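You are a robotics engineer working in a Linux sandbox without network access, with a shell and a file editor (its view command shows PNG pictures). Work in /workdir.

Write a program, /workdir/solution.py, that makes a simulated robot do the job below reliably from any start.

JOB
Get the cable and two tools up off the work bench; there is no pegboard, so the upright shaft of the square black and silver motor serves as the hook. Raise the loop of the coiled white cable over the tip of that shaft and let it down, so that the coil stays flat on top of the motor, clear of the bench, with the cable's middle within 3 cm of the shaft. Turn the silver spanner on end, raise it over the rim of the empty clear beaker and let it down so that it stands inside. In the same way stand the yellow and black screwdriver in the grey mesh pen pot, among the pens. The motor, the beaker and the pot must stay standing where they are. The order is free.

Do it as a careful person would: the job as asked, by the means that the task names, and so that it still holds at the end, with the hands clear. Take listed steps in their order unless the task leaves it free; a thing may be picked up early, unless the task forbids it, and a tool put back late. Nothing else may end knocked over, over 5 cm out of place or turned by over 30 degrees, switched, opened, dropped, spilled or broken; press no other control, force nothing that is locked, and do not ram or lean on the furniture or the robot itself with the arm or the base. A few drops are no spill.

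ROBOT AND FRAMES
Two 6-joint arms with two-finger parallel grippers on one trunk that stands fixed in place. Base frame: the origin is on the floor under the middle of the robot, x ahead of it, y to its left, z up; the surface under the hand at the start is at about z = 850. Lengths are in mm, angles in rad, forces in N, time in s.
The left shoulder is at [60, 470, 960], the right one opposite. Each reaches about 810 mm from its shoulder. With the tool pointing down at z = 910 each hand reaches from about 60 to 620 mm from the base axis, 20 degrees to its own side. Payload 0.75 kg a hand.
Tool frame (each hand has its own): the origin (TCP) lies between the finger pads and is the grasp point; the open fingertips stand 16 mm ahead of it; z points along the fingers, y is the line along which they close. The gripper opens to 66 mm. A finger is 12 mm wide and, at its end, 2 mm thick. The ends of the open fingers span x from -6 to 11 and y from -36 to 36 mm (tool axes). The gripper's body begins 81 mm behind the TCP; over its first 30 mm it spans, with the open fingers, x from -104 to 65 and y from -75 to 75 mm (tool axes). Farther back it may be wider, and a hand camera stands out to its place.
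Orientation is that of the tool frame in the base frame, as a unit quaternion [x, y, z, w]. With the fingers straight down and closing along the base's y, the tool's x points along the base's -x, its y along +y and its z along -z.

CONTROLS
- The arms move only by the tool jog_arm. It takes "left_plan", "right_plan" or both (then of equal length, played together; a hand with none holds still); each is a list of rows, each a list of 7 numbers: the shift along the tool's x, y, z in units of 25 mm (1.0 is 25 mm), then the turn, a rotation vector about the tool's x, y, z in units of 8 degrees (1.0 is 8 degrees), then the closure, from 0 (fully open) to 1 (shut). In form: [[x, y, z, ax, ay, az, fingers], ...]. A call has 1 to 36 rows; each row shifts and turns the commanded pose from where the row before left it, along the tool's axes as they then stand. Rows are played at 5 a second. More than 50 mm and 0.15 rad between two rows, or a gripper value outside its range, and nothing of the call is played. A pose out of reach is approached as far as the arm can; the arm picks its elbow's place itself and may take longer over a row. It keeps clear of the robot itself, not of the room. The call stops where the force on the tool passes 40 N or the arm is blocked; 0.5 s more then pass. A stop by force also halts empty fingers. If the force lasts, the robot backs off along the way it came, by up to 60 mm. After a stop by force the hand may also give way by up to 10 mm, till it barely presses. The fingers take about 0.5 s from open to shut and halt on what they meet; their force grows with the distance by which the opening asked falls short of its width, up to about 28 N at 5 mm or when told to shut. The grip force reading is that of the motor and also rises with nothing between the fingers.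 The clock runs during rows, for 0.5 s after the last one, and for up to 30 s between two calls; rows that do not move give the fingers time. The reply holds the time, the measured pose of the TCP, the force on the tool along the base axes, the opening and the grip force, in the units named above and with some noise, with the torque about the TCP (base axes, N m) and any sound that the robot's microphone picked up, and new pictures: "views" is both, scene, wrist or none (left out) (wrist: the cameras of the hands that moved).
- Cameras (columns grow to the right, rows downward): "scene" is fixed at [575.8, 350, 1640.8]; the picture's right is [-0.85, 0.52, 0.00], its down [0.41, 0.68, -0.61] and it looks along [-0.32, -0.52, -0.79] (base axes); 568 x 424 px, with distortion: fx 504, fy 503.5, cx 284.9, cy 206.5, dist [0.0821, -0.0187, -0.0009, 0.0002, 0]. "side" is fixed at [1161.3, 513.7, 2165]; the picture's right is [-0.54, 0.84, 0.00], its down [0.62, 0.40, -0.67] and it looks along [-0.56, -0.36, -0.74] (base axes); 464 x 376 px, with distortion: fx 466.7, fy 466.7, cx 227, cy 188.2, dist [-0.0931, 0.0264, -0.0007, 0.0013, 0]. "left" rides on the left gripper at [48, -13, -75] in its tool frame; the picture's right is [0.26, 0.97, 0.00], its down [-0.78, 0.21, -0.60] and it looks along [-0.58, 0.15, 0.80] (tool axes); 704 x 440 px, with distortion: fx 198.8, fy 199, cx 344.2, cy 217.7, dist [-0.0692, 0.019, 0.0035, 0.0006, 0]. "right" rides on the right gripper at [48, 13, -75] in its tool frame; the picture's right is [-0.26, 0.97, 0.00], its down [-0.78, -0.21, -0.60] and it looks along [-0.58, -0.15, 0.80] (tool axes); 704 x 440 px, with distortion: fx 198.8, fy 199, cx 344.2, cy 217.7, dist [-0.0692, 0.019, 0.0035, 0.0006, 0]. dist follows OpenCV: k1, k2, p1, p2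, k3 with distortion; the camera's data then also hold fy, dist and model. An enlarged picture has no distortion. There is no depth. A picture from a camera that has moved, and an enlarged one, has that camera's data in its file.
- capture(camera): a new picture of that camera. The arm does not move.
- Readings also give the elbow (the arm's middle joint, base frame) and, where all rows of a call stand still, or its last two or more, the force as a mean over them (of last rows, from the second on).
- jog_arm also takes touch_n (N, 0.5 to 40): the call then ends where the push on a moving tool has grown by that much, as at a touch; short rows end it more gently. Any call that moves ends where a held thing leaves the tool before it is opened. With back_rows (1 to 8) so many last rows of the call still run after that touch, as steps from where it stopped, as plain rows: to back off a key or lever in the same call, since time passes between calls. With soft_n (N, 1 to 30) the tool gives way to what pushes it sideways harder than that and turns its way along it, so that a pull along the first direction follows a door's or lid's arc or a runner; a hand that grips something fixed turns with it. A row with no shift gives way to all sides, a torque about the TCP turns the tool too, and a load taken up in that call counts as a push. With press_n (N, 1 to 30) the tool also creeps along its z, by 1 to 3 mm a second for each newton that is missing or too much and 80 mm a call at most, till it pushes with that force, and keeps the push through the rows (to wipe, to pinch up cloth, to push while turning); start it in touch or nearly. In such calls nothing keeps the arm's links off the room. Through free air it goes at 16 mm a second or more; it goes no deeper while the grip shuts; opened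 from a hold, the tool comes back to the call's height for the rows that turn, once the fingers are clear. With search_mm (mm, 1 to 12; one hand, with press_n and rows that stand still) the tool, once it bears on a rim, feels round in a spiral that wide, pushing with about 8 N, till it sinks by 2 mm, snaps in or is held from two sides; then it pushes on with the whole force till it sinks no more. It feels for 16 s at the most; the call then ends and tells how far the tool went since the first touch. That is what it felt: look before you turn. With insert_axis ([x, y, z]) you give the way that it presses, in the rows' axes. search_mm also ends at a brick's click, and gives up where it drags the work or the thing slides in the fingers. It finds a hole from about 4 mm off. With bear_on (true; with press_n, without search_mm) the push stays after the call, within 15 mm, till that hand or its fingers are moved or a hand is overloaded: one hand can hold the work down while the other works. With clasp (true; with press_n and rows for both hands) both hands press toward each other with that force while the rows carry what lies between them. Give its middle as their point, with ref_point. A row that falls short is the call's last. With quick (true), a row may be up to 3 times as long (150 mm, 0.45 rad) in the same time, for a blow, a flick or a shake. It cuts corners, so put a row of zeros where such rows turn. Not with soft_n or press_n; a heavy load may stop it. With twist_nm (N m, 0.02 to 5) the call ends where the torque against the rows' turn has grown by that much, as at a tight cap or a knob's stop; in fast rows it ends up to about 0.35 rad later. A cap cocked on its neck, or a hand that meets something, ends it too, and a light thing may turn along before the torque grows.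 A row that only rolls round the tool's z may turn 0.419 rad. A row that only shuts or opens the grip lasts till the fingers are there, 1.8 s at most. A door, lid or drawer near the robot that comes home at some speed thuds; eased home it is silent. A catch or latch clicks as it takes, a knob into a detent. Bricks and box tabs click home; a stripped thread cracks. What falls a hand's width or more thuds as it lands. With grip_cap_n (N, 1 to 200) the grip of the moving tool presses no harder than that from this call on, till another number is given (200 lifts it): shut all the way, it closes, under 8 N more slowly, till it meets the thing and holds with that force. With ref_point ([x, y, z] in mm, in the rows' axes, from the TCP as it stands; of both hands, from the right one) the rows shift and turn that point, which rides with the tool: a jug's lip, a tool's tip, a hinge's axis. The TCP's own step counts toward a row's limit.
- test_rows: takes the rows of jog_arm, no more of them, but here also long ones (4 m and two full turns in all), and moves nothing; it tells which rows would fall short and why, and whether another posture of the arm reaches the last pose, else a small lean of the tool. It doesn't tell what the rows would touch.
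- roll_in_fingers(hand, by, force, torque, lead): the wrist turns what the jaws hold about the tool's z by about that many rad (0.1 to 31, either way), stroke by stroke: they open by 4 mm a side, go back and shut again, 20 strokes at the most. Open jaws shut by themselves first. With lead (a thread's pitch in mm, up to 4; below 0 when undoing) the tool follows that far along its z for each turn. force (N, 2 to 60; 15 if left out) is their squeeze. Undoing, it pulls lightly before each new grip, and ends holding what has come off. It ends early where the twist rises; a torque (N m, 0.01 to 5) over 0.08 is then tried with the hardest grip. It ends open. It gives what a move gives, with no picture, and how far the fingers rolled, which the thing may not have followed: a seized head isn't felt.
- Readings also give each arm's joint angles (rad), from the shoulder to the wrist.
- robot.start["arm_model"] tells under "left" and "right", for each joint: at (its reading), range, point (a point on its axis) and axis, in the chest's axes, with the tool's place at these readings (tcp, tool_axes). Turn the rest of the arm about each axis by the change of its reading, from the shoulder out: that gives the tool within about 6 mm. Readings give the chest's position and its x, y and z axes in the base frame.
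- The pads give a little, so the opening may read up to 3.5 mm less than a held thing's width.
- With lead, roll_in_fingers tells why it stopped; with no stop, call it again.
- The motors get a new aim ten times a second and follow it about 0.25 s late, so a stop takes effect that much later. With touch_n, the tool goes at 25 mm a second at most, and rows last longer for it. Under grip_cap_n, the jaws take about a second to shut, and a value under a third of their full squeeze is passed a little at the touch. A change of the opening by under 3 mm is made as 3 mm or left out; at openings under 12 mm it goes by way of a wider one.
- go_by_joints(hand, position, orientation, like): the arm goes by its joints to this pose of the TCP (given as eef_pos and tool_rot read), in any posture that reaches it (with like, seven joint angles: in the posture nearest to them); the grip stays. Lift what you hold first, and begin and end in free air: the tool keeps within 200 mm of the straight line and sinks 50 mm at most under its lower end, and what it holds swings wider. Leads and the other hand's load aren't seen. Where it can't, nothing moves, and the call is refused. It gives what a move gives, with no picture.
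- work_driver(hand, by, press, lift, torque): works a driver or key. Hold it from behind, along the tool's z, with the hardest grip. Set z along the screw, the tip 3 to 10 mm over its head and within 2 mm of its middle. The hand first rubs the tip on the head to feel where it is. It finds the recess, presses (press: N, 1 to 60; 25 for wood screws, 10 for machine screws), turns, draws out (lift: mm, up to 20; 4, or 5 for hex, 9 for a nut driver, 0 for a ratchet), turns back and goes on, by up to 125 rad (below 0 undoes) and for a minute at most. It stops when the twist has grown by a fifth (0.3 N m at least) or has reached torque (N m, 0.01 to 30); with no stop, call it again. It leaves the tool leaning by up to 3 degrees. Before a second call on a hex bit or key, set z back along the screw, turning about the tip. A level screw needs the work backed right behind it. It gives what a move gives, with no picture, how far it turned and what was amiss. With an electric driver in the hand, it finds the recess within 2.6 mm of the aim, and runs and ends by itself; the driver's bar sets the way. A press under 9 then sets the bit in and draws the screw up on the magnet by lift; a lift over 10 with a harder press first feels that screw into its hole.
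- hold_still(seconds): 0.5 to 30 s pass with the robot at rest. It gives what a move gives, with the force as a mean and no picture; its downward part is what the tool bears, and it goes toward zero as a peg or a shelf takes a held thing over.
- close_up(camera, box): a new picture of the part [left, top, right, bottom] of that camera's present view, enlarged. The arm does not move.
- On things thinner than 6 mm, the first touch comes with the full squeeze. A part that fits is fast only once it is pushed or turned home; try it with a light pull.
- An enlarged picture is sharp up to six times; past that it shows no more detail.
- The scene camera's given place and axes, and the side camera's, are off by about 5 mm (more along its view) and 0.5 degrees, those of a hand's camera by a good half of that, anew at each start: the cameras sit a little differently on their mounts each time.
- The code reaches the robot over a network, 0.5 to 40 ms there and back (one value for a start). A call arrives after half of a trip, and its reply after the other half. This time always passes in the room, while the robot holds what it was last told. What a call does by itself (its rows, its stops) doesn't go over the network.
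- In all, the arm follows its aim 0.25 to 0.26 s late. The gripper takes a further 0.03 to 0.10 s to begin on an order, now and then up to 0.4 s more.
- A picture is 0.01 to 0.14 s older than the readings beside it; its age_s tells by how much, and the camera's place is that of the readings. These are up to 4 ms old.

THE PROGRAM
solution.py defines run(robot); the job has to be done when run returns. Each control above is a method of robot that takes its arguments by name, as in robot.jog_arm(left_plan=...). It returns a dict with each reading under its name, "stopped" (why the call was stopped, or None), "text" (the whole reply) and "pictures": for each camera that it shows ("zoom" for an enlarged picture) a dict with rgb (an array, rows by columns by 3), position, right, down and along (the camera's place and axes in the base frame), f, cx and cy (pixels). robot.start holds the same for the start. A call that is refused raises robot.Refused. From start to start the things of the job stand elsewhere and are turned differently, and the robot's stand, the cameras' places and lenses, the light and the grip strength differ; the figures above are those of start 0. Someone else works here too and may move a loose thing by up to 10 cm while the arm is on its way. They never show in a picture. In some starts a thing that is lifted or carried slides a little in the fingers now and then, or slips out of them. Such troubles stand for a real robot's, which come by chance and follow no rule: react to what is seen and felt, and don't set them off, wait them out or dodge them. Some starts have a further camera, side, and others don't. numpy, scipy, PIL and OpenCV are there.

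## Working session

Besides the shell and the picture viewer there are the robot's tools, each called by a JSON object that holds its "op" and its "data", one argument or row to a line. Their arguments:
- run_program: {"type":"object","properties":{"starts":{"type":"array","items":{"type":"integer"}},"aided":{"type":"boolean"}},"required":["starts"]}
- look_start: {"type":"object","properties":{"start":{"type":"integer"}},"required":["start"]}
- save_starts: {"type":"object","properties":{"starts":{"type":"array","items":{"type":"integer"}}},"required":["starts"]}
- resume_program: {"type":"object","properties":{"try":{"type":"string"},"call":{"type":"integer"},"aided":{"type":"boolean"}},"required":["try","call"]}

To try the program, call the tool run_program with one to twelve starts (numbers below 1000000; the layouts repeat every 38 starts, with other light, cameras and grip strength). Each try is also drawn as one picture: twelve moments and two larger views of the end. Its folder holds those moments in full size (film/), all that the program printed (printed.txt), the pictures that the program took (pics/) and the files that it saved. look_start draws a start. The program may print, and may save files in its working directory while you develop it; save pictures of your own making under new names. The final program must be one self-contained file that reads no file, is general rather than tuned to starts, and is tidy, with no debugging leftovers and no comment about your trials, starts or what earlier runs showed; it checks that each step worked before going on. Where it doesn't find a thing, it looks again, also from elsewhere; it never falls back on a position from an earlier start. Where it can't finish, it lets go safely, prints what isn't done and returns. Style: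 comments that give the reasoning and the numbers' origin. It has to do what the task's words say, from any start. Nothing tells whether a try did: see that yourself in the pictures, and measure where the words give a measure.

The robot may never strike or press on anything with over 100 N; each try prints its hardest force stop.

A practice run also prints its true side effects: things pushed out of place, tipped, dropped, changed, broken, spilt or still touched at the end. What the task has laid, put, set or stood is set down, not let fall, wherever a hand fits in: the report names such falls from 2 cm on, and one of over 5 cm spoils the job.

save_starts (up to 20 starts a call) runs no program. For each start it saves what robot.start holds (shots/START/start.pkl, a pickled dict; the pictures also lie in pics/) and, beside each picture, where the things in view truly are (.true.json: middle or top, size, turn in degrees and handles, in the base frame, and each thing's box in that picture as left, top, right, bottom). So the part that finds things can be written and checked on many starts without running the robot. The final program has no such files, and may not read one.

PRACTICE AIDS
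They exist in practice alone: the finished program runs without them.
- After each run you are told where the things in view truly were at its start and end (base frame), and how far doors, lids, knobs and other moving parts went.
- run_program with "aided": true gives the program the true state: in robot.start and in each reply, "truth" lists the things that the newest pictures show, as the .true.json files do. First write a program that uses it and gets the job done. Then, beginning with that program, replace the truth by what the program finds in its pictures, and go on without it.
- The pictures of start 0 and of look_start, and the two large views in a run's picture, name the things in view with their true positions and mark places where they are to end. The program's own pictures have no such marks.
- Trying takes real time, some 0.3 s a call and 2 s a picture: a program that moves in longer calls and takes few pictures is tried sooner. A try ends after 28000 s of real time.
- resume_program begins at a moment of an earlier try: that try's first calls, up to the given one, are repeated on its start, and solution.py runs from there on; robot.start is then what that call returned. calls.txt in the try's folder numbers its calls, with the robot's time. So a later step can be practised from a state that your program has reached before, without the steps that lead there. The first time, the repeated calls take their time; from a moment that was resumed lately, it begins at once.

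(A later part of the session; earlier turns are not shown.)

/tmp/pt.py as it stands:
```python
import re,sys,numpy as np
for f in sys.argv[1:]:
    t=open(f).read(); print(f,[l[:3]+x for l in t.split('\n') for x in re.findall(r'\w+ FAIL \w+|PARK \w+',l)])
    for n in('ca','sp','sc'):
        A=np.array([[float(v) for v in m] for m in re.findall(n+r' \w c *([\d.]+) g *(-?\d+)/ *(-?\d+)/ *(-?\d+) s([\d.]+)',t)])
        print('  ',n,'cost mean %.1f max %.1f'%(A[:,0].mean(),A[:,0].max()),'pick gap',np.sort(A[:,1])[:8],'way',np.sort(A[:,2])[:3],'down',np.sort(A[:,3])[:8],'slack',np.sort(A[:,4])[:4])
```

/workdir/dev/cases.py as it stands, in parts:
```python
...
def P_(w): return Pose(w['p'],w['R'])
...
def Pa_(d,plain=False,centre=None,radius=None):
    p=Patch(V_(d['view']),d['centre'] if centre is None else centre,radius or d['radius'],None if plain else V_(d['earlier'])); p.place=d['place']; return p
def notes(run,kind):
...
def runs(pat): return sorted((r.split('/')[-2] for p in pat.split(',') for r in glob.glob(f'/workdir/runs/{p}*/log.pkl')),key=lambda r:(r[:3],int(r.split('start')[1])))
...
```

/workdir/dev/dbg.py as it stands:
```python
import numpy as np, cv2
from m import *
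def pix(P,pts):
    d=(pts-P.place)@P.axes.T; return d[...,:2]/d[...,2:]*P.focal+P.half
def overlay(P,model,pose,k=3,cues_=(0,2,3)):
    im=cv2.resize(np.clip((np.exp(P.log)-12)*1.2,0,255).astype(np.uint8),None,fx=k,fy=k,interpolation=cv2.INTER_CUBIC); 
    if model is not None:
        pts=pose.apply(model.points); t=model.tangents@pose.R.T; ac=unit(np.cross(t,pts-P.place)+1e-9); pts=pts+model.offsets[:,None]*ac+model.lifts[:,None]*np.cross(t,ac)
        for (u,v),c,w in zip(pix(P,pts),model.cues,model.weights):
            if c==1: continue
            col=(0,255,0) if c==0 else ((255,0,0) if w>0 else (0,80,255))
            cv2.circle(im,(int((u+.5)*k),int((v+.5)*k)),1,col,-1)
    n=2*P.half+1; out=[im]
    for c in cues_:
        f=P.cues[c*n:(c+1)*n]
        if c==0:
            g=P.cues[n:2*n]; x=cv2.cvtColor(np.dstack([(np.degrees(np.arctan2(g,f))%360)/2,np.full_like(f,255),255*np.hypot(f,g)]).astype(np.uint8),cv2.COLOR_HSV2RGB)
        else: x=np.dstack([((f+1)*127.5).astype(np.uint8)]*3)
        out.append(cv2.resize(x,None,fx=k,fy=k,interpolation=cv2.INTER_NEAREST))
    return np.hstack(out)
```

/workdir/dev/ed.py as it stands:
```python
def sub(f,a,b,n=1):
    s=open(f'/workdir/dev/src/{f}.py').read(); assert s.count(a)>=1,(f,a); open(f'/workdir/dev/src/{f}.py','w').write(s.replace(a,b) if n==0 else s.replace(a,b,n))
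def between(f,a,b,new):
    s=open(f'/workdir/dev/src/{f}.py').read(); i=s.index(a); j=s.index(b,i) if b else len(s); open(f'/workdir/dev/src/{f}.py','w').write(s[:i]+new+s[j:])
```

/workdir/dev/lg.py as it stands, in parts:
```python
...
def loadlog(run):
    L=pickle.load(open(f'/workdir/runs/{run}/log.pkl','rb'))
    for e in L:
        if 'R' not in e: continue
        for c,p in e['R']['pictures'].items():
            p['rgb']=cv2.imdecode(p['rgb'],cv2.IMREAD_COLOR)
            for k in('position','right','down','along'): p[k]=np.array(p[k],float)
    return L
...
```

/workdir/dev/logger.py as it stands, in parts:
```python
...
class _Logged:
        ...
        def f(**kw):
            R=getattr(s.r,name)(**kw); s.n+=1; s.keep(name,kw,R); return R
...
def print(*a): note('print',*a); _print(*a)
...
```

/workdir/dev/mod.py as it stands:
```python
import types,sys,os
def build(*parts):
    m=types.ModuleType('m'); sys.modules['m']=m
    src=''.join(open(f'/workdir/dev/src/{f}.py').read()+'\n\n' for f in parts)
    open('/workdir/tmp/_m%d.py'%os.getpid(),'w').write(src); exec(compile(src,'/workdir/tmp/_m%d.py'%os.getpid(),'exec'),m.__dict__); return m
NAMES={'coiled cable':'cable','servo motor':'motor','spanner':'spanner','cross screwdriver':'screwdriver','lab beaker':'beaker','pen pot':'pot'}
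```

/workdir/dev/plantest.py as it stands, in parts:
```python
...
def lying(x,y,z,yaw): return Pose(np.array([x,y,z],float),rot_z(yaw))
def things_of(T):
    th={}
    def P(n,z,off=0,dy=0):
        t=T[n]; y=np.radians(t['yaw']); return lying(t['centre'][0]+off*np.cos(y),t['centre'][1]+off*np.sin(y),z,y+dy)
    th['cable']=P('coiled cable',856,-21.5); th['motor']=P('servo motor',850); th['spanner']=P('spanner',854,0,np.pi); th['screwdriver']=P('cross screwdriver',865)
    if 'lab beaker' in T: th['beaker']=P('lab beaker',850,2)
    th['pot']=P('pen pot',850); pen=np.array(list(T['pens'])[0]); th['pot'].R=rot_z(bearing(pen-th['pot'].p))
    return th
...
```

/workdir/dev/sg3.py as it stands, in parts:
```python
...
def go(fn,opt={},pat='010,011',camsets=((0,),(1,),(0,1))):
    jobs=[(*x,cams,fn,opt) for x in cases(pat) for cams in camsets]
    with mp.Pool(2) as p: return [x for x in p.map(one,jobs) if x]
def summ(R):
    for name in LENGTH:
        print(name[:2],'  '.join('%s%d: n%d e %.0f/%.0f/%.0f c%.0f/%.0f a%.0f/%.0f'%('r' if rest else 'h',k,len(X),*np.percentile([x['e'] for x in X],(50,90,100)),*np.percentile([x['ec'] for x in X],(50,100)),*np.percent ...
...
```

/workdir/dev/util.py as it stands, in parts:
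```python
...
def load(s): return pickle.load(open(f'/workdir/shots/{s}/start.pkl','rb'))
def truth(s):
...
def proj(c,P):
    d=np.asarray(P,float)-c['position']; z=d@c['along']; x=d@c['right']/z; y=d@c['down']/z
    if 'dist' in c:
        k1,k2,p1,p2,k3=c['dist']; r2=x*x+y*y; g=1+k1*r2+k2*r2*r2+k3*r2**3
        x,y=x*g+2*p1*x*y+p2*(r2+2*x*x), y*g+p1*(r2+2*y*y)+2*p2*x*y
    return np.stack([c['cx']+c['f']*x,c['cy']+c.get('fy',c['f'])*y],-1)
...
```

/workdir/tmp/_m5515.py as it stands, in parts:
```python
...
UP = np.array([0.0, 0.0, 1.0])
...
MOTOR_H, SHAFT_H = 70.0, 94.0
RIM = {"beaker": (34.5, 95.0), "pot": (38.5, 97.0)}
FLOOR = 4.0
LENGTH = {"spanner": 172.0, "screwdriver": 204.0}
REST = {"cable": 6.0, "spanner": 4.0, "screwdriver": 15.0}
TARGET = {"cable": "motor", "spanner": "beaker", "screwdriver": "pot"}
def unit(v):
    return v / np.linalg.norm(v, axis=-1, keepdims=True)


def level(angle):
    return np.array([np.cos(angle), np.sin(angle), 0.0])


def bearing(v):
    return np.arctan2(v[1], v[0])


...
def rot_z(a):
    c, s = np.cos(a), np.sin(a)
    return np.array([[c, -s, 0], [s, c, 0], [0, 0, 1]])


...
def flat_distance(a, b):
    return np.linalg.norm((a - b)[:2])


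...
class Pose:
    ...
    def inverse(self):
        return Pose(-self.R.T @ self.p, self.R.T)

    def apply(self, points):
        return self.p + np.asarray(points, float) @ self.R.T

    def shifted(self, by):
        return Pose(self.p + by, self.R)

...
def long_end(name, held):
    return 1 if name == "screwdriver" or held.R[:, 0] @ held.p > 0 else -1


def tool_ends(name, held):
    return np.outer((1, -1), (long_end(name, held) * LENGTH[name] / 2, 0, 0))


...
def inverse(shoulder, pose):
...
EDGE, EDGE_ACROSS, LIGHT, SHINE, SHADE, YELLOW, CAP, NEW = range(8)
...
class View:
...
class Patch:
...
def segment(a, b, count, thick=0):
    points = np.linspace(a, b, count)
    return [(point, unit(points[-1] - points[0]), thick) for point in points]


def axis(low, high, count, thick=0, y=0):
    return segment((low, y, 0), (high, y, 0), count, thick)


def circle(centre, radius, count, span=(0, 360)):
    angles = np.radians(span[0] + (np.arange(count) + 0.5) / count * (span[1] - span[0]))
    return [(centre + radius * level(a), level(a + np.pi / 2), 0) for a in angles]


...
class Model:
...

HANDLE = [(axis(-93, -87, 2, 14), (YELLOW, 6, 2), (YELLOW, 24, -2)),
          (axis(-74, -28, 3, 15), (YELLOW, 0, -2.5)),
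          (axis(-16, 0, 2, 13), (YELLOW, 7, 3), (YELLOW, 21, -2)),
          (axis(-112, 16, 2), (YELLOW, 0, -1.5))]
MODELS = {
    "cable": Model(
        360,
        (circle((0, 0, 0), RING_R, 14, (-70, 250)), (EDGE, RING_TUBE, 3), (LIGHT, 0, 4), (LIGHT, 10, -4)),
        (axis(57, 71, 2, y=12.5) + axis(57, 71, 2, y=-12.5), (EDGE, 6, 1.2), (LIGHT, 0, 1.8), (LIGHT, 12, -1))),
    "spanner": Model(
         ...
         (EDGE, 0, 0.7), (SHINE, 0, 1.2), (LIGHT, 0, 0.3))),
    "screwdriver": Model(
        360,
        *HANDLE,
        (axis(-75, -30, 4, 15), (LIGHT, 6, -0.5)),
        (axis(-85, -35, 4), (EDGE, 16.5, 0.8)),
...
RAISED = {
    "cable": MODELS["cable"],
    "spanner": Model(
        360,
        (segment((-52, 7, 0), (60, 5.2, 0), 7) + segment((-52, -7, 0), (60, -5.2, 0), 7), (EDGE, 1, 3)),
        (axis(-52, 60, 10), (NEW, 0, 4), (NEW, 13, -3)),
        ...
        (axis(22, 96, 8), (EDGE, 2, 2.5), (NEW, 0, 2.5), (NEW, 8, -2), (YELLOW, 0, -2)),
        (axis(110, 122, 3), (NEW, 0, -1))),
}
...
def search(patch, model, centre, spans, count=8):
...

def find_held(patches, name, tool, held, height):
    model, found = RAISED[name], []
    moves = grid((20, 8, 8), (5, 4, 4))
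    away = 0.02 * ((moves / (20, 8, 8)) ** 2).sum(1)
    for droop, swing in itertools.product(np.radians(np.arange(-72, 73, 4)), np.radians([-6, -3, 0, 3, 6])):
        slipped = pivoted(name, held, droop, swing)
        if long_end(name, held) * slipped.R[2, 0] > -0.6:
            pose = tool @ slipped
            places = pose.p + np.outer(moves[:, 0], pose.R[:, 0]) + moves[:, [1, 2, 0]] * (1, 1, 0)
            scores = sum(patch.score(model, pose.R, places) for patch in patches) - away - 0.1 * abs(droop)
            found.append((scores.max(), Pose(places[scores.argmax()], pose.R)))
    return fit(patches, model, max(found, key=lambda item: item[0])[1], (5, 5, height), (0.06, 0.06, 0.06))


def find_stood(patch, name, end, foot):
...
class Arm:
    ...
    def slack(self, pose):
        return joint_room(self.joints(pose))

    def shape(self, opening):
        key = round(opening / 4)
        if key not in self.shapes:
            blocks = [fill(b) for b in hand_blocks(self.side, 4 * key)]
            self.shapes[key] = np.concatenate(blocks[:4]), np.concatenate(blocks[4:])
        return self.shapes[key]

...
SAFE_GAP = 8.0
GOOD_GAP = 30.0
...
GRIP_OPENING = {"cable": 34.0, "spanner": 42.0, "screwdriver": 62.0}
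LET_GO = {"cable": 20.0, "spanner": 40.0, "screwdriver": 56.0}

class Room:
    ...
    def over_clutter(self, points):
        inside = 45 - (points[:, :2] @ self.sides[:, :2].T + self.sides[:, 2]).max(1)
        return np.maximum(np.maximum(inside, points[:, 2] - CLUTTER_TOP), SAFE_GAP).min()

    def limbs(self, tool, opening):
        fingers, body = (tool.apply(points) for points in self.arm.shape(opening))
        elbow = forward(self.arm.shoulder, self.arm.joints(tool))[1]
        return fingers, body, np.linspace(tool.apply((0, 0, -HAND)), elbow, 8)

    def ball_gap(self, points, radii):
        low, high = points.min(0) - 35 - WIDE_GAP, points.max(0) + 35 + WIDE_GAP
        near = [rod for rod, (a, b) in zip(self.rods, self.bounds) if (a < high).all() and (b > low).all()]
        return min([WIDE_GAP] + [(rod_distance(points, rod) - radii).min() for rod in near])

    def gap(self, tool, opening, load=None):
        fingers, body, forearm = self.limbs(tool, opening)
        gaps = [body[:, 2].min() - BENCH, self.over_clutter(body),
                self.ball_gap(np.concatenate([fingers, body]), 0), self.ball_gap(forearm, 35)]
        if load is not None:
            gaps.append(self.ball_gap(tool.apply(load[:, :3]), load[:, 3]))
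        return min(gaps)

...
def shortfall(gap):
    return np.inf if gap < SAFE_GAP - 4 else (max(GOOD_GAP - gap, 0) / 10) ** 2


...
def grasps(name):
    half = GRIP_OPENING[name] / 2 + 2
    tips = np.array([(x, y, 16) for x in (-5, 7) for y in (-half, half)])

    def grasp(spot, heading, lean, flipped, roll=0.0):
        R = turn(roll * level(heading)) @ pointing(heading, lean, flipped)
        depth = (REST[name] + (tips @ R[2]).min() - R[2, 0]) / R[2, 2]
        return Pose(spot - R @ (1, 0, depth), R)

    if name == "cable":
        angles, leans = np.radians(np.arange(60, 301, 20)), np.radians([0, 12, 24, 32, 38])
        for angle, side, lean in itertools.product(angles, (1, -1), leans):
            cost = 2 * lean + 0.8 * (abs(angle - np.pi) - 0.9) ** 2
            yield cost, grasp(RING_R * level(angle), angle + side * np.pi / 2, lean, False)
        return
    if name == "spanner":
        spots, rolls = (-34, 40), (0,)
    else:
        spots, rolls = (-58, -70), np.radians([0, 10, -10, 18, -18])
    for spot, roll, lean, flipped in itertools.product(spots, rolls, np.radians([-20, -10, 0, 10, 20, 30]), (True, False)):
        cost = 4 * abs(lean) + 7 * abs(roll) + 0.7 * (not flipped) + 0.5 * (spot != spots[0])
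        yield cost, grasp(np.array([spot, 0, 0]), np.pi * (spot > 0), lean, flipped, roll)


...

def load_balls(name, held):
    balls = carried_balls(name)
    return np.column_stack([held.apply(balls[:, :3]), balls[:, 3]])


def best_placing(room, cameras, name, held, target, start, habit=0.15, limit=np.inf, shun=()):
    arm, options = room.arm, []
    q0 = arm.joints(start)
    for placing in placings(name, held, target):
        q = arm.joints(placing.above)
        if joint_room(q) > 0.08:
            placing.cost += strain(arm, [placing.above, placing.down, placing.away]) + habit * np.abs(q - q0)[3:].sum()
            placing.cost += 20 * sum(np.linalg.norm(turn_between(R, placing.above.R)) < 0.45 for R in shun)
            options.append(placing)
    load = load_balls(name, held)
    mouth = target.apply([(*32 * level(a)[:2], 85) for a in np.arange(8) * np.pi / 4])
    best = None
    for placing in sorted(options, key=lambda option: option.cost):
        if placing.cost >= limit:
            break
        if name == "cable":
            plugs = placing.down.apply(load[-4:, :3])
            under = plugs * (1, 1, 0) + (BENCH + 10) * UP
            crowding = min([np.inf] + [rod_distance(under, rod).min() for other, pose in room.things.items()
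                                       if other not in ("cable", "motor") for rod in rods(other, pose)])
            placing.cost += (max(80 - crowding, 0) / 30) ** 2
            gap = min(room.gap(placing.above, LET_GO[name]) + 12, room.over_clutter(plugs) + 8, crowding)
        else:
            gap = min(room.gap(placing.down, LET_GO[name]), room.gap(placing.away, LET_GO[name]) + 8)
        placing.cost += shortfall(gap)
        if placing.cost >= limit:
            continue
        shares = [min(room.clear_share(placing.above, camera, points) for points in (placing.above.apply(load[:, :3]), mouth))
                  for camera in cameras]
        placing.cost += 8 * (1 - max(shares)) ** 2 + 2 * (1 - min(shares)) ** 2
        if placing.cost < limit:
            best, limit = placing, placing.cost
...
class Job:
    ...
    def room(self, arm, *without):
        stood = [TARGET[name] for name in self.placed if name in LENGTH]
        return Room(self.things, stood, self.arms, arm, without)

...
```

View /workdir/tmp/a.png

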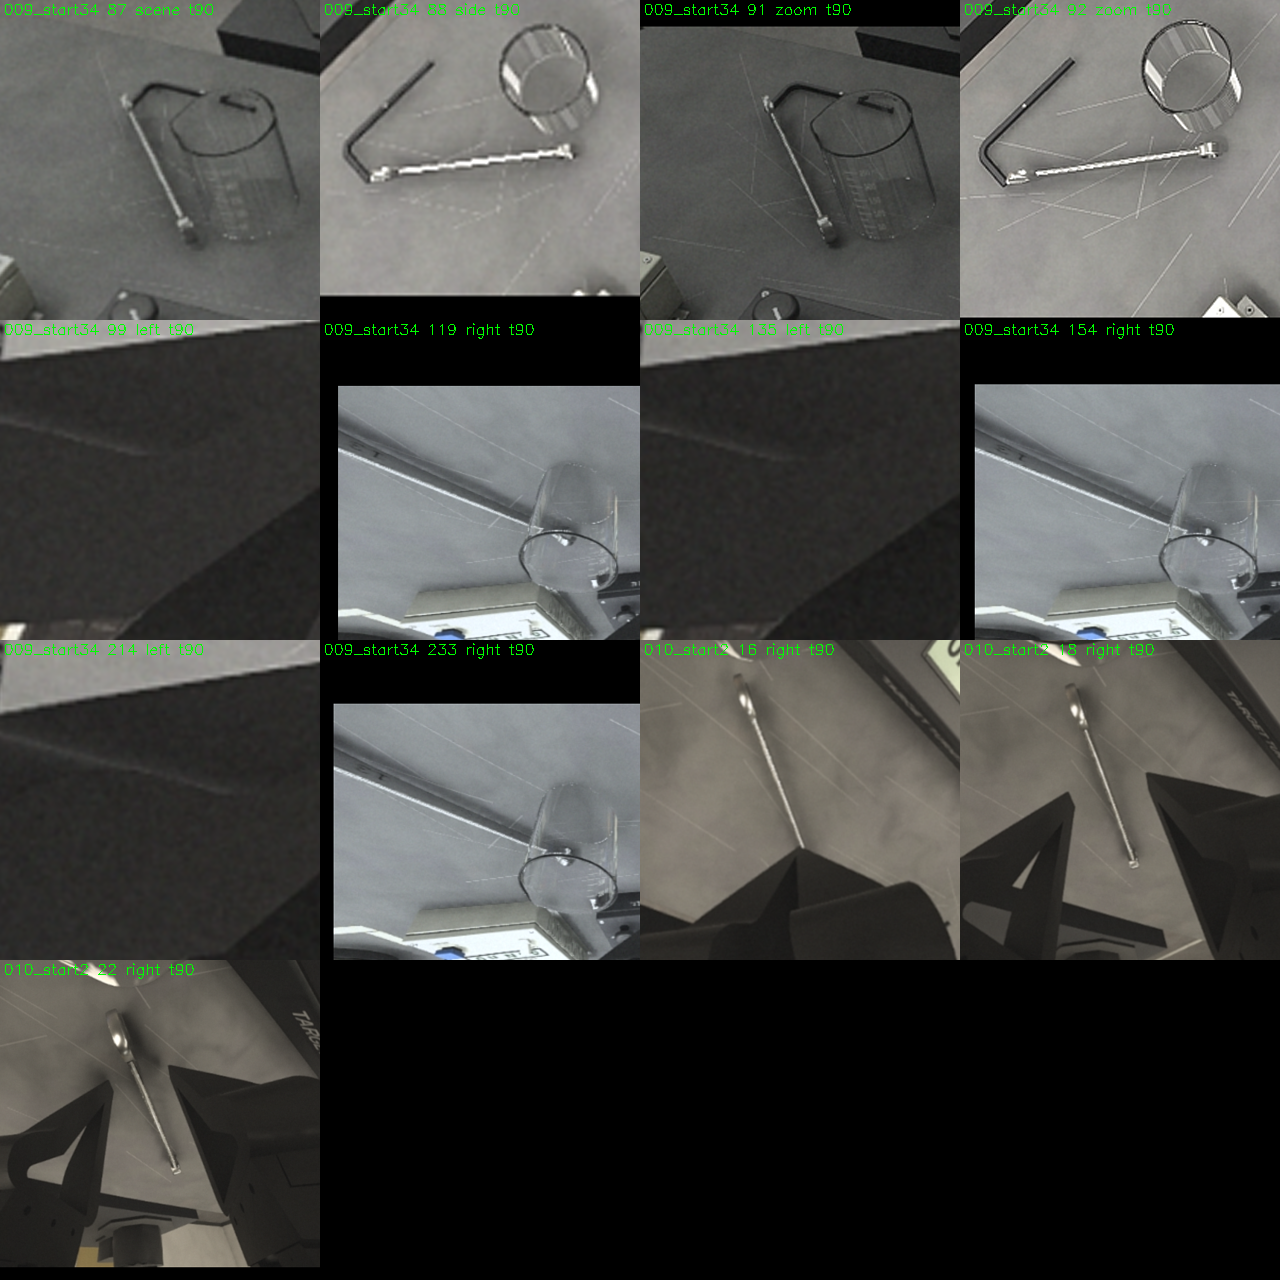

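```bash
cd /workdir/dev; cat > t5.py <<'E'
from cases import *
from util import load, truth
def line(a,b,n,z,z2=None): return segment((a,0,z),(b,0,z if z2 is None else z2),n)
E1=Model(360,
  (line(-48,58,9,16,13),(SHINE,0,3),(LIGHT,0,3),(LIGHT,7,-2.5),(EDGE,2,2),(YELLOW,0,-2)),
  (line(-76,-64,2,22)+line(71,79,2,17),(SHINE,1,1.5),(LIGHT,0,.5),(EDGE,4,1)),
  (line(-115,-97,2,14)+line(97,115,2,14),(EDGE,2,-1),(SHINE,0,-1)))
if __name__=='__main__':
  for r,a,b in (('009_start34',84,125),('010_start2',15,33)):
    T=None
    for e in loadlog(r):
        if 'R' not in e: continue
        for t in e['R'].get('truth',[]):
            if t['name']=='spanner' and 'centre' in t: T=t
        if not a<=e['n']<=b: continue
        for c,p in e['R']['pictures'].items():
            mid=np.array([*T['centre'][:2],854.]); px=proj(p,mid[None])[0]; d=mid-p['position']
            if d@p['along']<50 or not(20<px[0]<p['rgb'].shape[1]-20 and 20<px[1]<p['rgb'].shape[0]-20) or c=='left': continue
            P=Patch(View(p),mid,300); out=[]
            for m in (E1,MODELS['spanner']):
                F=search(P,m,mid,(110,110)); far=[f for f in F if flat_distance(f[1].p,mid)>40]
                out.append('%.2f d%s y%.0f far %.2f'%(F[0][0],((F[0][1].p-mid)@rot_z(np.radians(T['yaw'])))[:2].round(),(np.degrees(bearing(F[0][1].R[:,0]))-T['yaw'])%360,far[0][0] if far else 0))
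            print(r,e['n'],c,' | '.join(out))
  out=[]
  for s in range(0,38,2):
    S=load(s); T=truth(s)['spanner']; mid=np.array([*T['centre'][:2],854.])
    for c in('scene','side'):
        P=Patch(View(S['pictures'][c]),mid,400); F=search(P,E1,mid,(140,140)); far=[f for f in F if flat_distance(f[1].p,mid)>40]
        out.append('%.2f/%.2f/%.2f'%(search(P,MODELS['spanner'],mid,(30,30))[0][0],F[0][0],far[0][0] if far else 0))
  print(*out)
E
python t5.py
```

```text
009_start34 87 scene 0.84 d[-4.  5.] y180 far 0.00 | 0.41 d[-13.   3.] y179 far 0.31
009_start34 88 side 0.83 d[8. 2.] y179 far 0.00 | 0.46 d[-2. -1.] y178 far 0.00
009_start34 91 zoom 0.90 d[2. 5.] y359 far 0.00 | 0.42 d[-16.   2.] y179 far 0.31
009_start34 92 zoom 0.85 d[9. 2.] y180 far 0.00 | 0.43 d[-3. -3.] y177 far 0.00
009_start34 97 scene 0.85 d[-4.  5.] y180 far 0.00 | 0.41 d[-15.   3.] y179 far 0.30
009_start34 98 side 0.83 d[9. 1.] y179 far 0.00 | 0.46 d[-2. -1.] y178 far 0.00
009_start34 104 scene 0.84 d[-4.  5.] y180 far 0.00 | 0.40 d[-15.   3.] y179 far 0.30
009_start34 105 side 0.83 d[9. 1.] y179 far 0.00 | 0.46 d[-2. -1.] y178 far 0.00
009_start34 111 scene 0.85 d[-4.  5.] y180 far 0.00 | 0.41 d[-13.   3.] y179 far 0.31
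009_start34 112 side 0.83 d[14.  2.] y179 far 0.00 | 0.46 d[-2. -1.] y178 far 0.00
009_start34 117 scene 0.87 d[-2.  5.] y360 far 0.00 | 0.41 d[-15.   3.] y179 far 0.32
009_start34 118 side 0.83 d[14.  2.] y179 far 0.00 | 0.46 d[-2. -1.] y178 far 0.00
009_start34 119 right 0.66 d[-29.  21.] y7 far 0.61 | 0.38 d[-53.  34.] y195 far 0.38
009_start34 123 scene 0.85 d[-4.  5.] y180 far 0.00 | 0.41 d[-14.   9.] y184 far 0.31
009_start34 124 side 0.83 d[8. 2.] y179 far 0.00 | 0.45 d[-2. -1.] y178 far 0.00
010_start2 16 right 0.66 d[50. 13.] y183 far 0.66 | 0.39 d[-4. 16.] y4 far 0.38
010_start2 18 right 0.75 d[7. 6.] y182 far 0.49 | 0.45 d[-12.   4.] y178 far 0.38
010_start2 22 right 0.75 d[12.  2.] y182 far 0.00 | 0.37 d[15.  9.] y181 far 0.34
010_start2 26 right 0.73 d[ 1. 10.] y5 far 0.63 | 0.41 d[10. 19.] y191 far 0.39
010_start2 29 right 0.76 d[8. 6.] y182 far 0.00 | 0.43 d[ 1. 13.] y357 far 0.40
010_start2 33 right 0.81 d[9. 3.] y182 far 0.00 | 0.37 d[  -3. -111.] y233 far 0.37
0.77/0.71/0.60 0.76/0.67/0.00 0.79/0.70/0.00 0.77/0.75/0.00 0.66/0.70/0.58 0.44/0.35/0.32 0.70/0.75/0.00 0.57/0.58/0.41 0.71/0.73/0.61 0.69/0.73/0.00 0.67/0.60/0.49 0.63/0.60/0.00 0.70/0.73/0.51 0.44/0.49/0.49 0.66/0.69/0.00 0.68/0.65/0.00 0.82/0.72/0.00 0.83/0.76/0.00 0.57/0.58/0.00 0.43/0.57/0.55 0.64/0.66/0.58 0.71/0.63/0.63 0.74/0.68/0.00 0.82/0.76/0.00 0.73/0.60/0.36 0.76/0.70/0.00 0.68/0.69/0.46 0.80/0.68/0.00 0.61/0.74/0.58 0.74/0.70/0.60 0.80/0.74/0.00 0.76/0.74/0.67 0.68/0.64/0.00 0.58/0.69/0.52 0.68/0.68/0.00 0.77/0.52/0.00 0.71/0.68/0.00 0.46/0.53/0.47
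```

```bash
cd /workdir/dev; cat > t6.py <<'E'
import sys; sys.argv=['','2','0','cps']
from plantest import *
np.set_printoptions(suppress=True,precision=1,linewidth=200)
S=load(32); J=Job(types.SimpleNamespace(start=S)); th=J.things=things_of(truth(32))
for a in J.arms: a.pose=a.parked
th['spanner']=lying(303,-218,854,np.radians(-80)); th['beaker']=lying(381,-272,850,0); th['cable']=lying(400,-116,926,np.radians(-110)); J.placed['cable']=None
arm=J.arms[1]; room=J.room(arm,'spanner')
for cost,grip in grasps('spanner'):
    tool=th['spanner']@grip; f,b,fo=room.limbs(tool,42)
    pl=best_placing(room,J.eyes,'spanner',grip.inverse(),th['beaker'],tool)
    print('%.1f'%cost,grip.p,grip.R[:,0],'slack %.2f'%min(arm.slack(tool),arm.slack(tool.shifted(60*UP))),'gap %.0f f%.0f b%.0f clut%.0f'%(room.gap(tool,42),room.ball_gap(f,0),room.ball_gap(b,0),room.over_clutter(b)),pl and '%.1f'%pl.cost)
E
python t6.py
```

```text
1.4 [-30.2  -0.   13.4] [ 0.9  0.  -0.3] slack 0.54 gap 2 f13 b2 clut49 None
2.1 [-28.3   0.   12.7] [-0.9  0.   0.3] slack 0.54 gap 1 f13 b1 clut21 None
0.7 [-32.7  -0.   13. ] [ 1.   0.  -0.2] slack 0.63 gap 12 f13 b12 clut55 None
1.4 [-30.8   0.   12.6] [-1.   0.   0.2] slack 0.62 gap 8 f13 b8 clut38 None
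0.0 [-35.  -0.  12.] [1. 0. 0.] slack 0.76 gap 13 f13 b14 clut61 5.5
0.7 [-33.   0.  12.] [-1.  0. -0.] slack 0.76 gap 12 f13 b12 clut58 5.5
0.7 [-37.2  -0.   12.6] [1.  0.  0.2] slack 0.90 gap 9 f12 b9 clut66 3.7
1.4 [-35.3   0.   13. ] [-1.   0.  -0.2] slack 0.64 gap 9 f12 b9 clut65 3.9
1.4 [-39.7  -0.   12.7] [0.9 0.  0.3] slack 0.74 gap 4 f16 b4 clut71 1.4
2.1 [-37.8   0.   13.4] [-0.9  0.  -0.3] slack 0.54 gap 4 f16 b4 clut71 3.5
2.1 [-42.3  -0.   12.4] [0.9 0.  0.5] slack 0.59 gap 4 f22 b4 clut77 1.2
2.8 [-40.6   0.   13.4] [-0.9  0.  -0.5] slack 0.48 gap 4 f22 b4 clut76 1.2
1.9 [36.2  0.  13.4] [-0.9 -0.  -0.3] slack 0.63 gap -5 f-5 b1 clut48 None
2.6 [34.3  0.  12.7] [ 0.9 -0.   0.3] slack 0.78 gap -5 f-5 b1 clut48 None
1.2 [38.7  0.  13. ] [-1.  -0.  -0.2] slack 0.70 gap -10 f-10 b4 clut37 None
1.9 [36.8  0.  12.6] [ 1.  -0.   0.2] slack 0.70 gap -10 f-10 b4 clut43 None
0.5 [41. -0. 12.] [-1.  0.  0.] slack 0.62 gap -12 f-12 b2 clut24 4.8
1.2 [39.  0. 12.] [ 1. -0. -0.] slack 0.62 gap -12 f-12 b2 clut37 4.8
1.2 [43.2 -0.  12.6] [-1.  -0.   0.2] slack 0.55 gap -12 f-12 b-3 clut8 2.5
1.9 [41.3 -0.  13. ] [ 1.  -0.  -0.2] slack 0.56 gap -12 f-12 b-3 clut20 2.5
1.9 [45.7 -0.  12.7] [-0.9 -0.   0.3] slack 0.49 gap -12 f-12 b-7 clut8 1.0
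2.6 [43.8 -0.  13.4] [ 0.9 -0.  -0.3] slack 0.50 gap -12 f-12 b-7 clut8 2.4
2.6 [48.3 -0.  12.4] [-0.9 -0.   0.5] slack 0.45 gap -12 f-12 b-8 clut8 0.8
3.3 [46.6 -0.  13.4] [ 0.9 -0.  -0.5] slack 0.45 gap -12 f-12 b-7 clut8 0.9
```

```bash
cd /workdir/dev; cat > t7.py <<'E'
from t1 import *
def sd(dx,tipw,neg):
    H=[(axis(-93+dx, -87+dx, 2, 14), (YELLOW, 6, 2), (YELLOW, 24, -2)),(axis(-74+dx, -28+dx, 3, 15), (YELLOW, 0, -2.5)),(axis(-16+dx, dx, 2, 13), (YELLOW, 7, 3), (YELLOW, 21, -2)),(axis(-112+dx, 16+dx, 2), (YELLOW, 0, -1.5))]
    return Model(360,*H,(axis(22, 96, 8), (EDGE, 2, 2.5), (NEW, 0, 2.5), (NEW, 8, -2), (YELLOW, 0, -2)),(axis(95,100,2),(NEW,0,tipw)),(axis(*neg, 3), (NEW, 0, -1)))
def sp(ringw,neg,negw):
    return Model(360,(segment((-52, 7, 0), (60, 5.2, 0), 7) + segment((-52, -7, 0), (60, -5.2, 0), 7), (EDGE, 1, 3)),(axis(-52, 60, 10), (NEW, 0, 4), (NEW, 13, -3)),
        (circle((75.5, 0, 1), 8.5, 8), (NEW, 0, ringw)),(circle((-72, 0, 0), 11.5, 3, (50, 145)) + circle((-72, 0, 0), 11.5, 3, (-145, -50)), (NEW, 0, ringw)),
        (axis(-neg[1], -neg[0], 3) + axis(*neg, 3), (NEW, 0, -negw)))
for a,b in (((0,1e-3,(110,122)),(1.5,(98,110),3)),((0,1,(106,116)),(2,(92,104),4)),((-3,1,(106,116)),(2.5,(93,102),5)),((-6,1,(106,116)),(1.5,(92,104),3))):
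    RAISED['screwdriver']=sd(*a); RAISED['spanner']=sp(*b); R=[x for x in go(new,dict(pd=.2)) if not x['rest']]; print(a,b); summ(R)
    for name in LENGTH: print('   ',name[:2],*['z%d %.1f+-%.1f s %.2f/%.2f'%(k,np.mean(Z),np.std(Z),np.min(S),np.median(S)) for k in(1,2) for Z,S in [np.array([(x['z'],x['s']) for x in R if x['name']==name and len(x['cams'])==k]).T]])
E
python t7.py
```

```text
(0, 0.001, (110, 122)) (1.5, (98, 110), 3)
sp h1: n46 e 6/19/27 c6/25 a5/8  h2: n20 e 4/6/8 c3/8 a2/2
sc h1: n32 e 8/17/28 c6/24 a6/8  h2: n16 e 3/6/6 c2/4 a3/3
    sp z1 -0.4+-10.2 s 0.45/0.83 z2 -3.5+-6.3 s 0.58/0.80
    sc z1 13.6+-6.4 s 0.54/0.78 z2 6.3+-2.0 s 0.65/0.75
(0, 1, (106, 116)) (2, (92, 104), 4)
sp h1: n46 e 7/18/27 c7/25 a5/8  h2: n20 e 3/5/10 c3/11 a2/3
sc h1: n32 e 8/16/25 c6/23 a5/8  h2: n16 e 3/6/8 c2/3 a3/4
    sp z1 1.6+-10.3 s 0.43/0.83 z2 -2.9+-6.5 s 0.59/0.80
    sc z1 12.8+-6.1 s 0.58/0.80 z2 6.4+-1.8 s 0.66/0.76
(-3, 1, (106, 116)) (2.5, (93, 102), 5)
sp h1: n46 e 7/15/26 c6/25 a5/12  h2: n20 e 3/6/10 c2/10 a2/3
sc h1: n32 e 8/14/28 c6/25 a3/6  h2: n16 e 4/6/8 c2/5 a3/5
    sp z1 0.4+-10.3 s 0.45/0.85 z2 -2.9+-6.5 s 0.58/0.82
    sc z1 9.9+-7.3 s 0.61/0.81 z2 4.0+-3.1 s 0.61/0.77
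(-6, 1, (106, 116)) (1.5, (92, 104), 3)
sp h1: n46 e 6/17/27 c6/25 a4/8  h2: n20 e 3/9/10 c3/11 a2/3
sc h1: n32 e 6/14/17 c6/18 a3/7  h2: n16 e 3/5/5 c2/4 a2/3
    sp z1 1.0+-9.9 s 0.49/0.81 z2 -3.8+-7.2 s 0.59/0.79
    sc z1 7.0+-7.5 s 0.65/0.82 z2 1.4+-1.5 s 0.70/0.79
```

```bash
cd /workdir/dev; cat > t8.py <<'E'
from cases import *
for name in TARGET:
    out=[]
    for r in runs('011'):
        C=[c for c in notes(r,'in place') if c['w'][1]==name]
        if C: out.append('%s:%s'%(r[9:],','.join(sorted({'%s%.2f%s'%(c['w'][2][1],c['w'][3],'' if c['w'][4] else '!') for c in C})[:4])))
    print(name,*out)
    out=[]
    for r in runs('011'):
        for c in [c for c in notes(r,'sight') if c['w'][1]==name and not c['w'][9]][:1]:
            w=c['w']; foot=w[7]['p']
            for d in w[8]:
                P=Pa_(d)
                s=search(P,RAISED[name],foot+76*UP,(24,24))[0][0] if name=='cable' else find_stood(P,name,long_end(name,P_(w[10]).inverse()@P_(w[6])),foot+4*UP)[0]
                out.append(s)
    print('  hovering above:',np.sort(out).round(2).tolist())
E
python t8.py
```

```text
cable 2:c0.75 4:c0.59,c0.60,c0.64,c0.65 5:c0.66,c0.67 10:c0.68 12:c0.76,c0.77 14:c0.88 22:c0.67,c0.68 26:c0.73,c0.74 31:c0.73 32:c0.70,c0.71 34:c0.65,c0.66 36:c0.67
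  hovering above: [0.25, 0.25, 0.26, 0.27, 0.27, 0.28, 0.28, 0.29, 0.3, 0.3, 0.32, 0.32, 0.33, 0.33, 0.35, 0.41, 0.43, 0.48, 0.49, 0.52, 0.65]
spanner 2:c0.83 4:c0.76 5:c0.58,c0.59 10:c0.81 12:c0.75 14:c0.63,c0.64 22:c0.68,c0.69 26:c0.67,c0.69 31:c0.88 34:c0.76,c0.79 36:c0.71,c0.73,c0.74
  hovering above: [0.22, 0.22, 0.23, 0.23, 0.24, 0.26, 0.26, 0.26, 0.3, 0.31, 0.32, 0.35, 0.36, 0.37, 0.45, 0.49, 0.55, 0.63, 0.63, 0.7, 0.7, 0.74]
screwdriver 2:c0.98 4:c0.93 5:c0.92 10:c0.85 12:c0.93 14:c0.94 22:c0.94 26:c0.95 31:c0.90 32:c0.97 34:c0.83 36:c0.96
  hovering above: [0.12, 0.13, 0.17, 0.2, 0.43, 0.47, 0.47, 0.48, 0.48, 0.48, 0.49, 0.49, 0.52, 0.52, 0.52, 0.53, 0.54, 0.54, 0.56, 0.56, 0.57, 0.57, 0.63, 0.91]
```

```bash
cd /workdir/dev; cp -r src src_v11; python - <<'E'
from ed import *
# geometry
sub('a_geom','RIM = {"beaker": (34.5, 95.0), "pot": (38.5, 97.0)}\nFLOOR = 4.0','RIM_H, FLOOR = 96.0, 4.0')
# seeing
between('b_see','HANDLE = [','MODELS = {','''def handle(x):
    return [(axis(x - 93, x - 87, 2, 14), (YELLOW, 6, 2), (YELLOW, 24, -2)),
            (axis(x - 74, x - 28, 3, 15), (YELLOW, 0, -2.5)),
            (axis(x - 16, x, 2, 13), (YELLOW, 7, 3), (YELLOW, 21, -2)),
            (axis(x - 112, x + 16, 2), (YELLOW, 0, -1.5))]


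''')
sub('b_see','*HANDLE,\n        (axis(-75','*handle(0),\n        (axis(-75')
sub('b_see','*HANDLE,','*handle(-6),')
sub('b_see','        (axis(110, 122, 3), (NEW, 0, -1))),','        (axis(95, 100, 2), (NEW, 0, 1)),\n        (axis(106, 116, 3), (NEW, 0, -1))),')
sub('b_see','''def axis(low, high, count, thick=0, y=0):
    return segment((low, y, 0), (high, y, 0), count, thick)''','''def axis(low, high, count, thick=0, y=0, z=0):
    return segment((low, y, z), (high, y, z), count, thick)''')
sub('b_see','''    "screwdriver": Model(
        360,
        *handle(0)''','''    "spanner on edge": Model(
        360,
        (segment((-48, 0, 16), (58, 0, 13), 9), (SHINE, 0, 3), (LIGHT, 0, 3), (LIGHT, 7, -2.5), (EDGE, 2, 2), (YELLOW, 0, -2)),
        (axis(-76, -64, 2, z=22) + axis(71, 79, 2, z=17), (SHINE, 1, 1.5), (LIGHT, 0, 0.5), (EDGE, 4, 1)),
        (axis(-110, -93, 3, z=14) + axis(93, 110, 3, z=14), (EDGE, 2, -1), (SHINE, 0, -1))),
    "screwdriver": Model(
        360,
        *handle(0)''')
sub('b_see','def find_held(patches, name, tool, held, height):','def find_held(patches, name, tool, held, height, doubt):')
sub('b_see','- away - 0.1 * abs(droop)','- away - doubt * abs(droop)')
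# planning
sub('d_plan','return np.inf if gap < SAFE_GAP - 4 else (max(GOOD_GAP - gap, 0) / 10) ** 2','return np.inf if gap < 0 else (max(GOOD_GAP - gap, 0) / 10) ** 2 + max(SAFE_GAP - gap, 0)')
between('d_plan','    if name == "spanner":\n        spots, rolls','def load_balls','''    rolls = np.radians([0, 10, -10, 18, -18] if name == "screwdriver" else [0])
    leans = np.radians([-20, -10, 0, 10, 20, 30])
    for (spot, cost), roll, lean, flipped in itertools.product(GRIP_SPOTS[name].items(), rolls, leans, (True, False)):
        cost += 4 * abs(lean) + 7 * abs(roll) + 0.7 * (not flipped)
        yield cost, grasp(np.array([spot, 0, 0]), np.pi * (spot > 0), lean, flipped, roll)


STANCES = {"spanner": [(np.radians(12), -3, -3), (np.radians(18), -4, -4)], "screwdriver": [(np.radians(8), 9, 23)]}
HOVER = {"cable": 48.0, "spanner": 130.0, "screwdriver": 158.0}


@dataclass
class Placing:
    cost: float
    above: Pose
    down: Pose
    home: Pose
    away: Pose


def placings(name, held, target):
    if name == "cable":
        for yaw in np.radians(np.arange(0, 360, 15)):
            flat = rot_z(yaw) @ (np.eye(3) if held.R[2, 2] < 0 else np.diag([1.0, -1, -1]))
            off_finger = unit((flat @ held.R.T @ held.p) * (1, 1, 0))
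            ring = Pose(target.p + (MOTOR_H + REST[name]) * UP - 8 * level(yaw) - 2 * off_finger, flat)
            down = ring @ held.inverse()
            yield Placing(0, down.shifted(HOVER[name] * UP), down, down, down.shifted(40 * UP))
        return
    tip, top = held.apply(tool_ends(name, held))
    along = unit(tip - top)
    across = unit(np.cross((0, 0, 1), along))
    in_hand = np.stack([along, across, np.cross(along, across)])
    headings, askews = np.radians(np.arange(0, 360, 15)), np.radians([0, 30, -30] if name == "screwdriver" else [0])
    for heading, askew, (tilt, *feet) in itertools.product(headings, askews, STANCES[name]):
        toward = heading + askew
        cost = abs(askew) + 5 * (tilt - STANCES[name][0][0])
        if name == "screwdriver":
            cost += (1 + np.cos(3 * (toward - bearing(target.R[:, 0])))) ** 2
        way = -np.cos(tilt) * UP - np.sin(tilt) * level(toward)
        side = unit(np.cross(level(heading), way))
        R = np.stack([way, side, np.cross(way, side)], 1) @ in_hand
        down, home = (Pose(target.p + FLOOR * UP + foot * level(toward) - R @ tip, R) for foot in feet)
        yield Placing(cost, down.shifted(HOVER[name] * UP), down, home, home.shifted(-40 * R[:, 2] + 10 * UP))


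''')
sub('d_plan','LET_GO = {','GRIP_SPOTS = {"spanner": {-36: 0, 40: 0.5, -46: 1.5, 52: 2, -22: 2, 24: 2.5}, "screwdriver": {-58: 0, -70: 0.5, -46: 2}}\nLET_GO = {')
sub('d_plan','gap = min(room.gap(placing.down, LET_GO[name]), room','gap = min(room.gap(placing.home, LET_GO[name]), room')
sub('d_plan','[placing.above, placing.down, placing.away]','[placing.above, placing.down, placing.home, placing.away]')
E
sed -i 's/pl.down/pl.home/g' plantest.py; time python plantest.py 2 'range(38)' cps > /tmp/p1; python /tmp/pt.py /tmp/p1
```

```text
/tmp/p1 []
   ca cost mean 1.1 max 2.9 pick gap [23. 23. 24. 24. 26. 26. 28. 28.] way [21. 26. 28.] down [0. 0. 0. 0. 0. 0. 0. 0.] slack [0.2  0.22 0.28 0.31]
   sp cost mean 1.3 max 3.1 pick gap [14. 15. 17. 17. 17. 17. 17. 17.] way [32. 32. 32.] down [17. 17. 17. 17. 17. 21. 21. 21.] slack [0.27 0.3  0.37 0.39]
   sc cost mean 3.2 max 7.5 pick gap [ 8.  8.  8.  8.  8.  8.  9. 11.] way [31. 31. 32.] down [11. 12. 12. 12. 12. 12. 12. 13.] slack [0.09 0.18 0.23 0.29]
real	1m38.980s
user	3m12.745s
sys	0m0.183s
```

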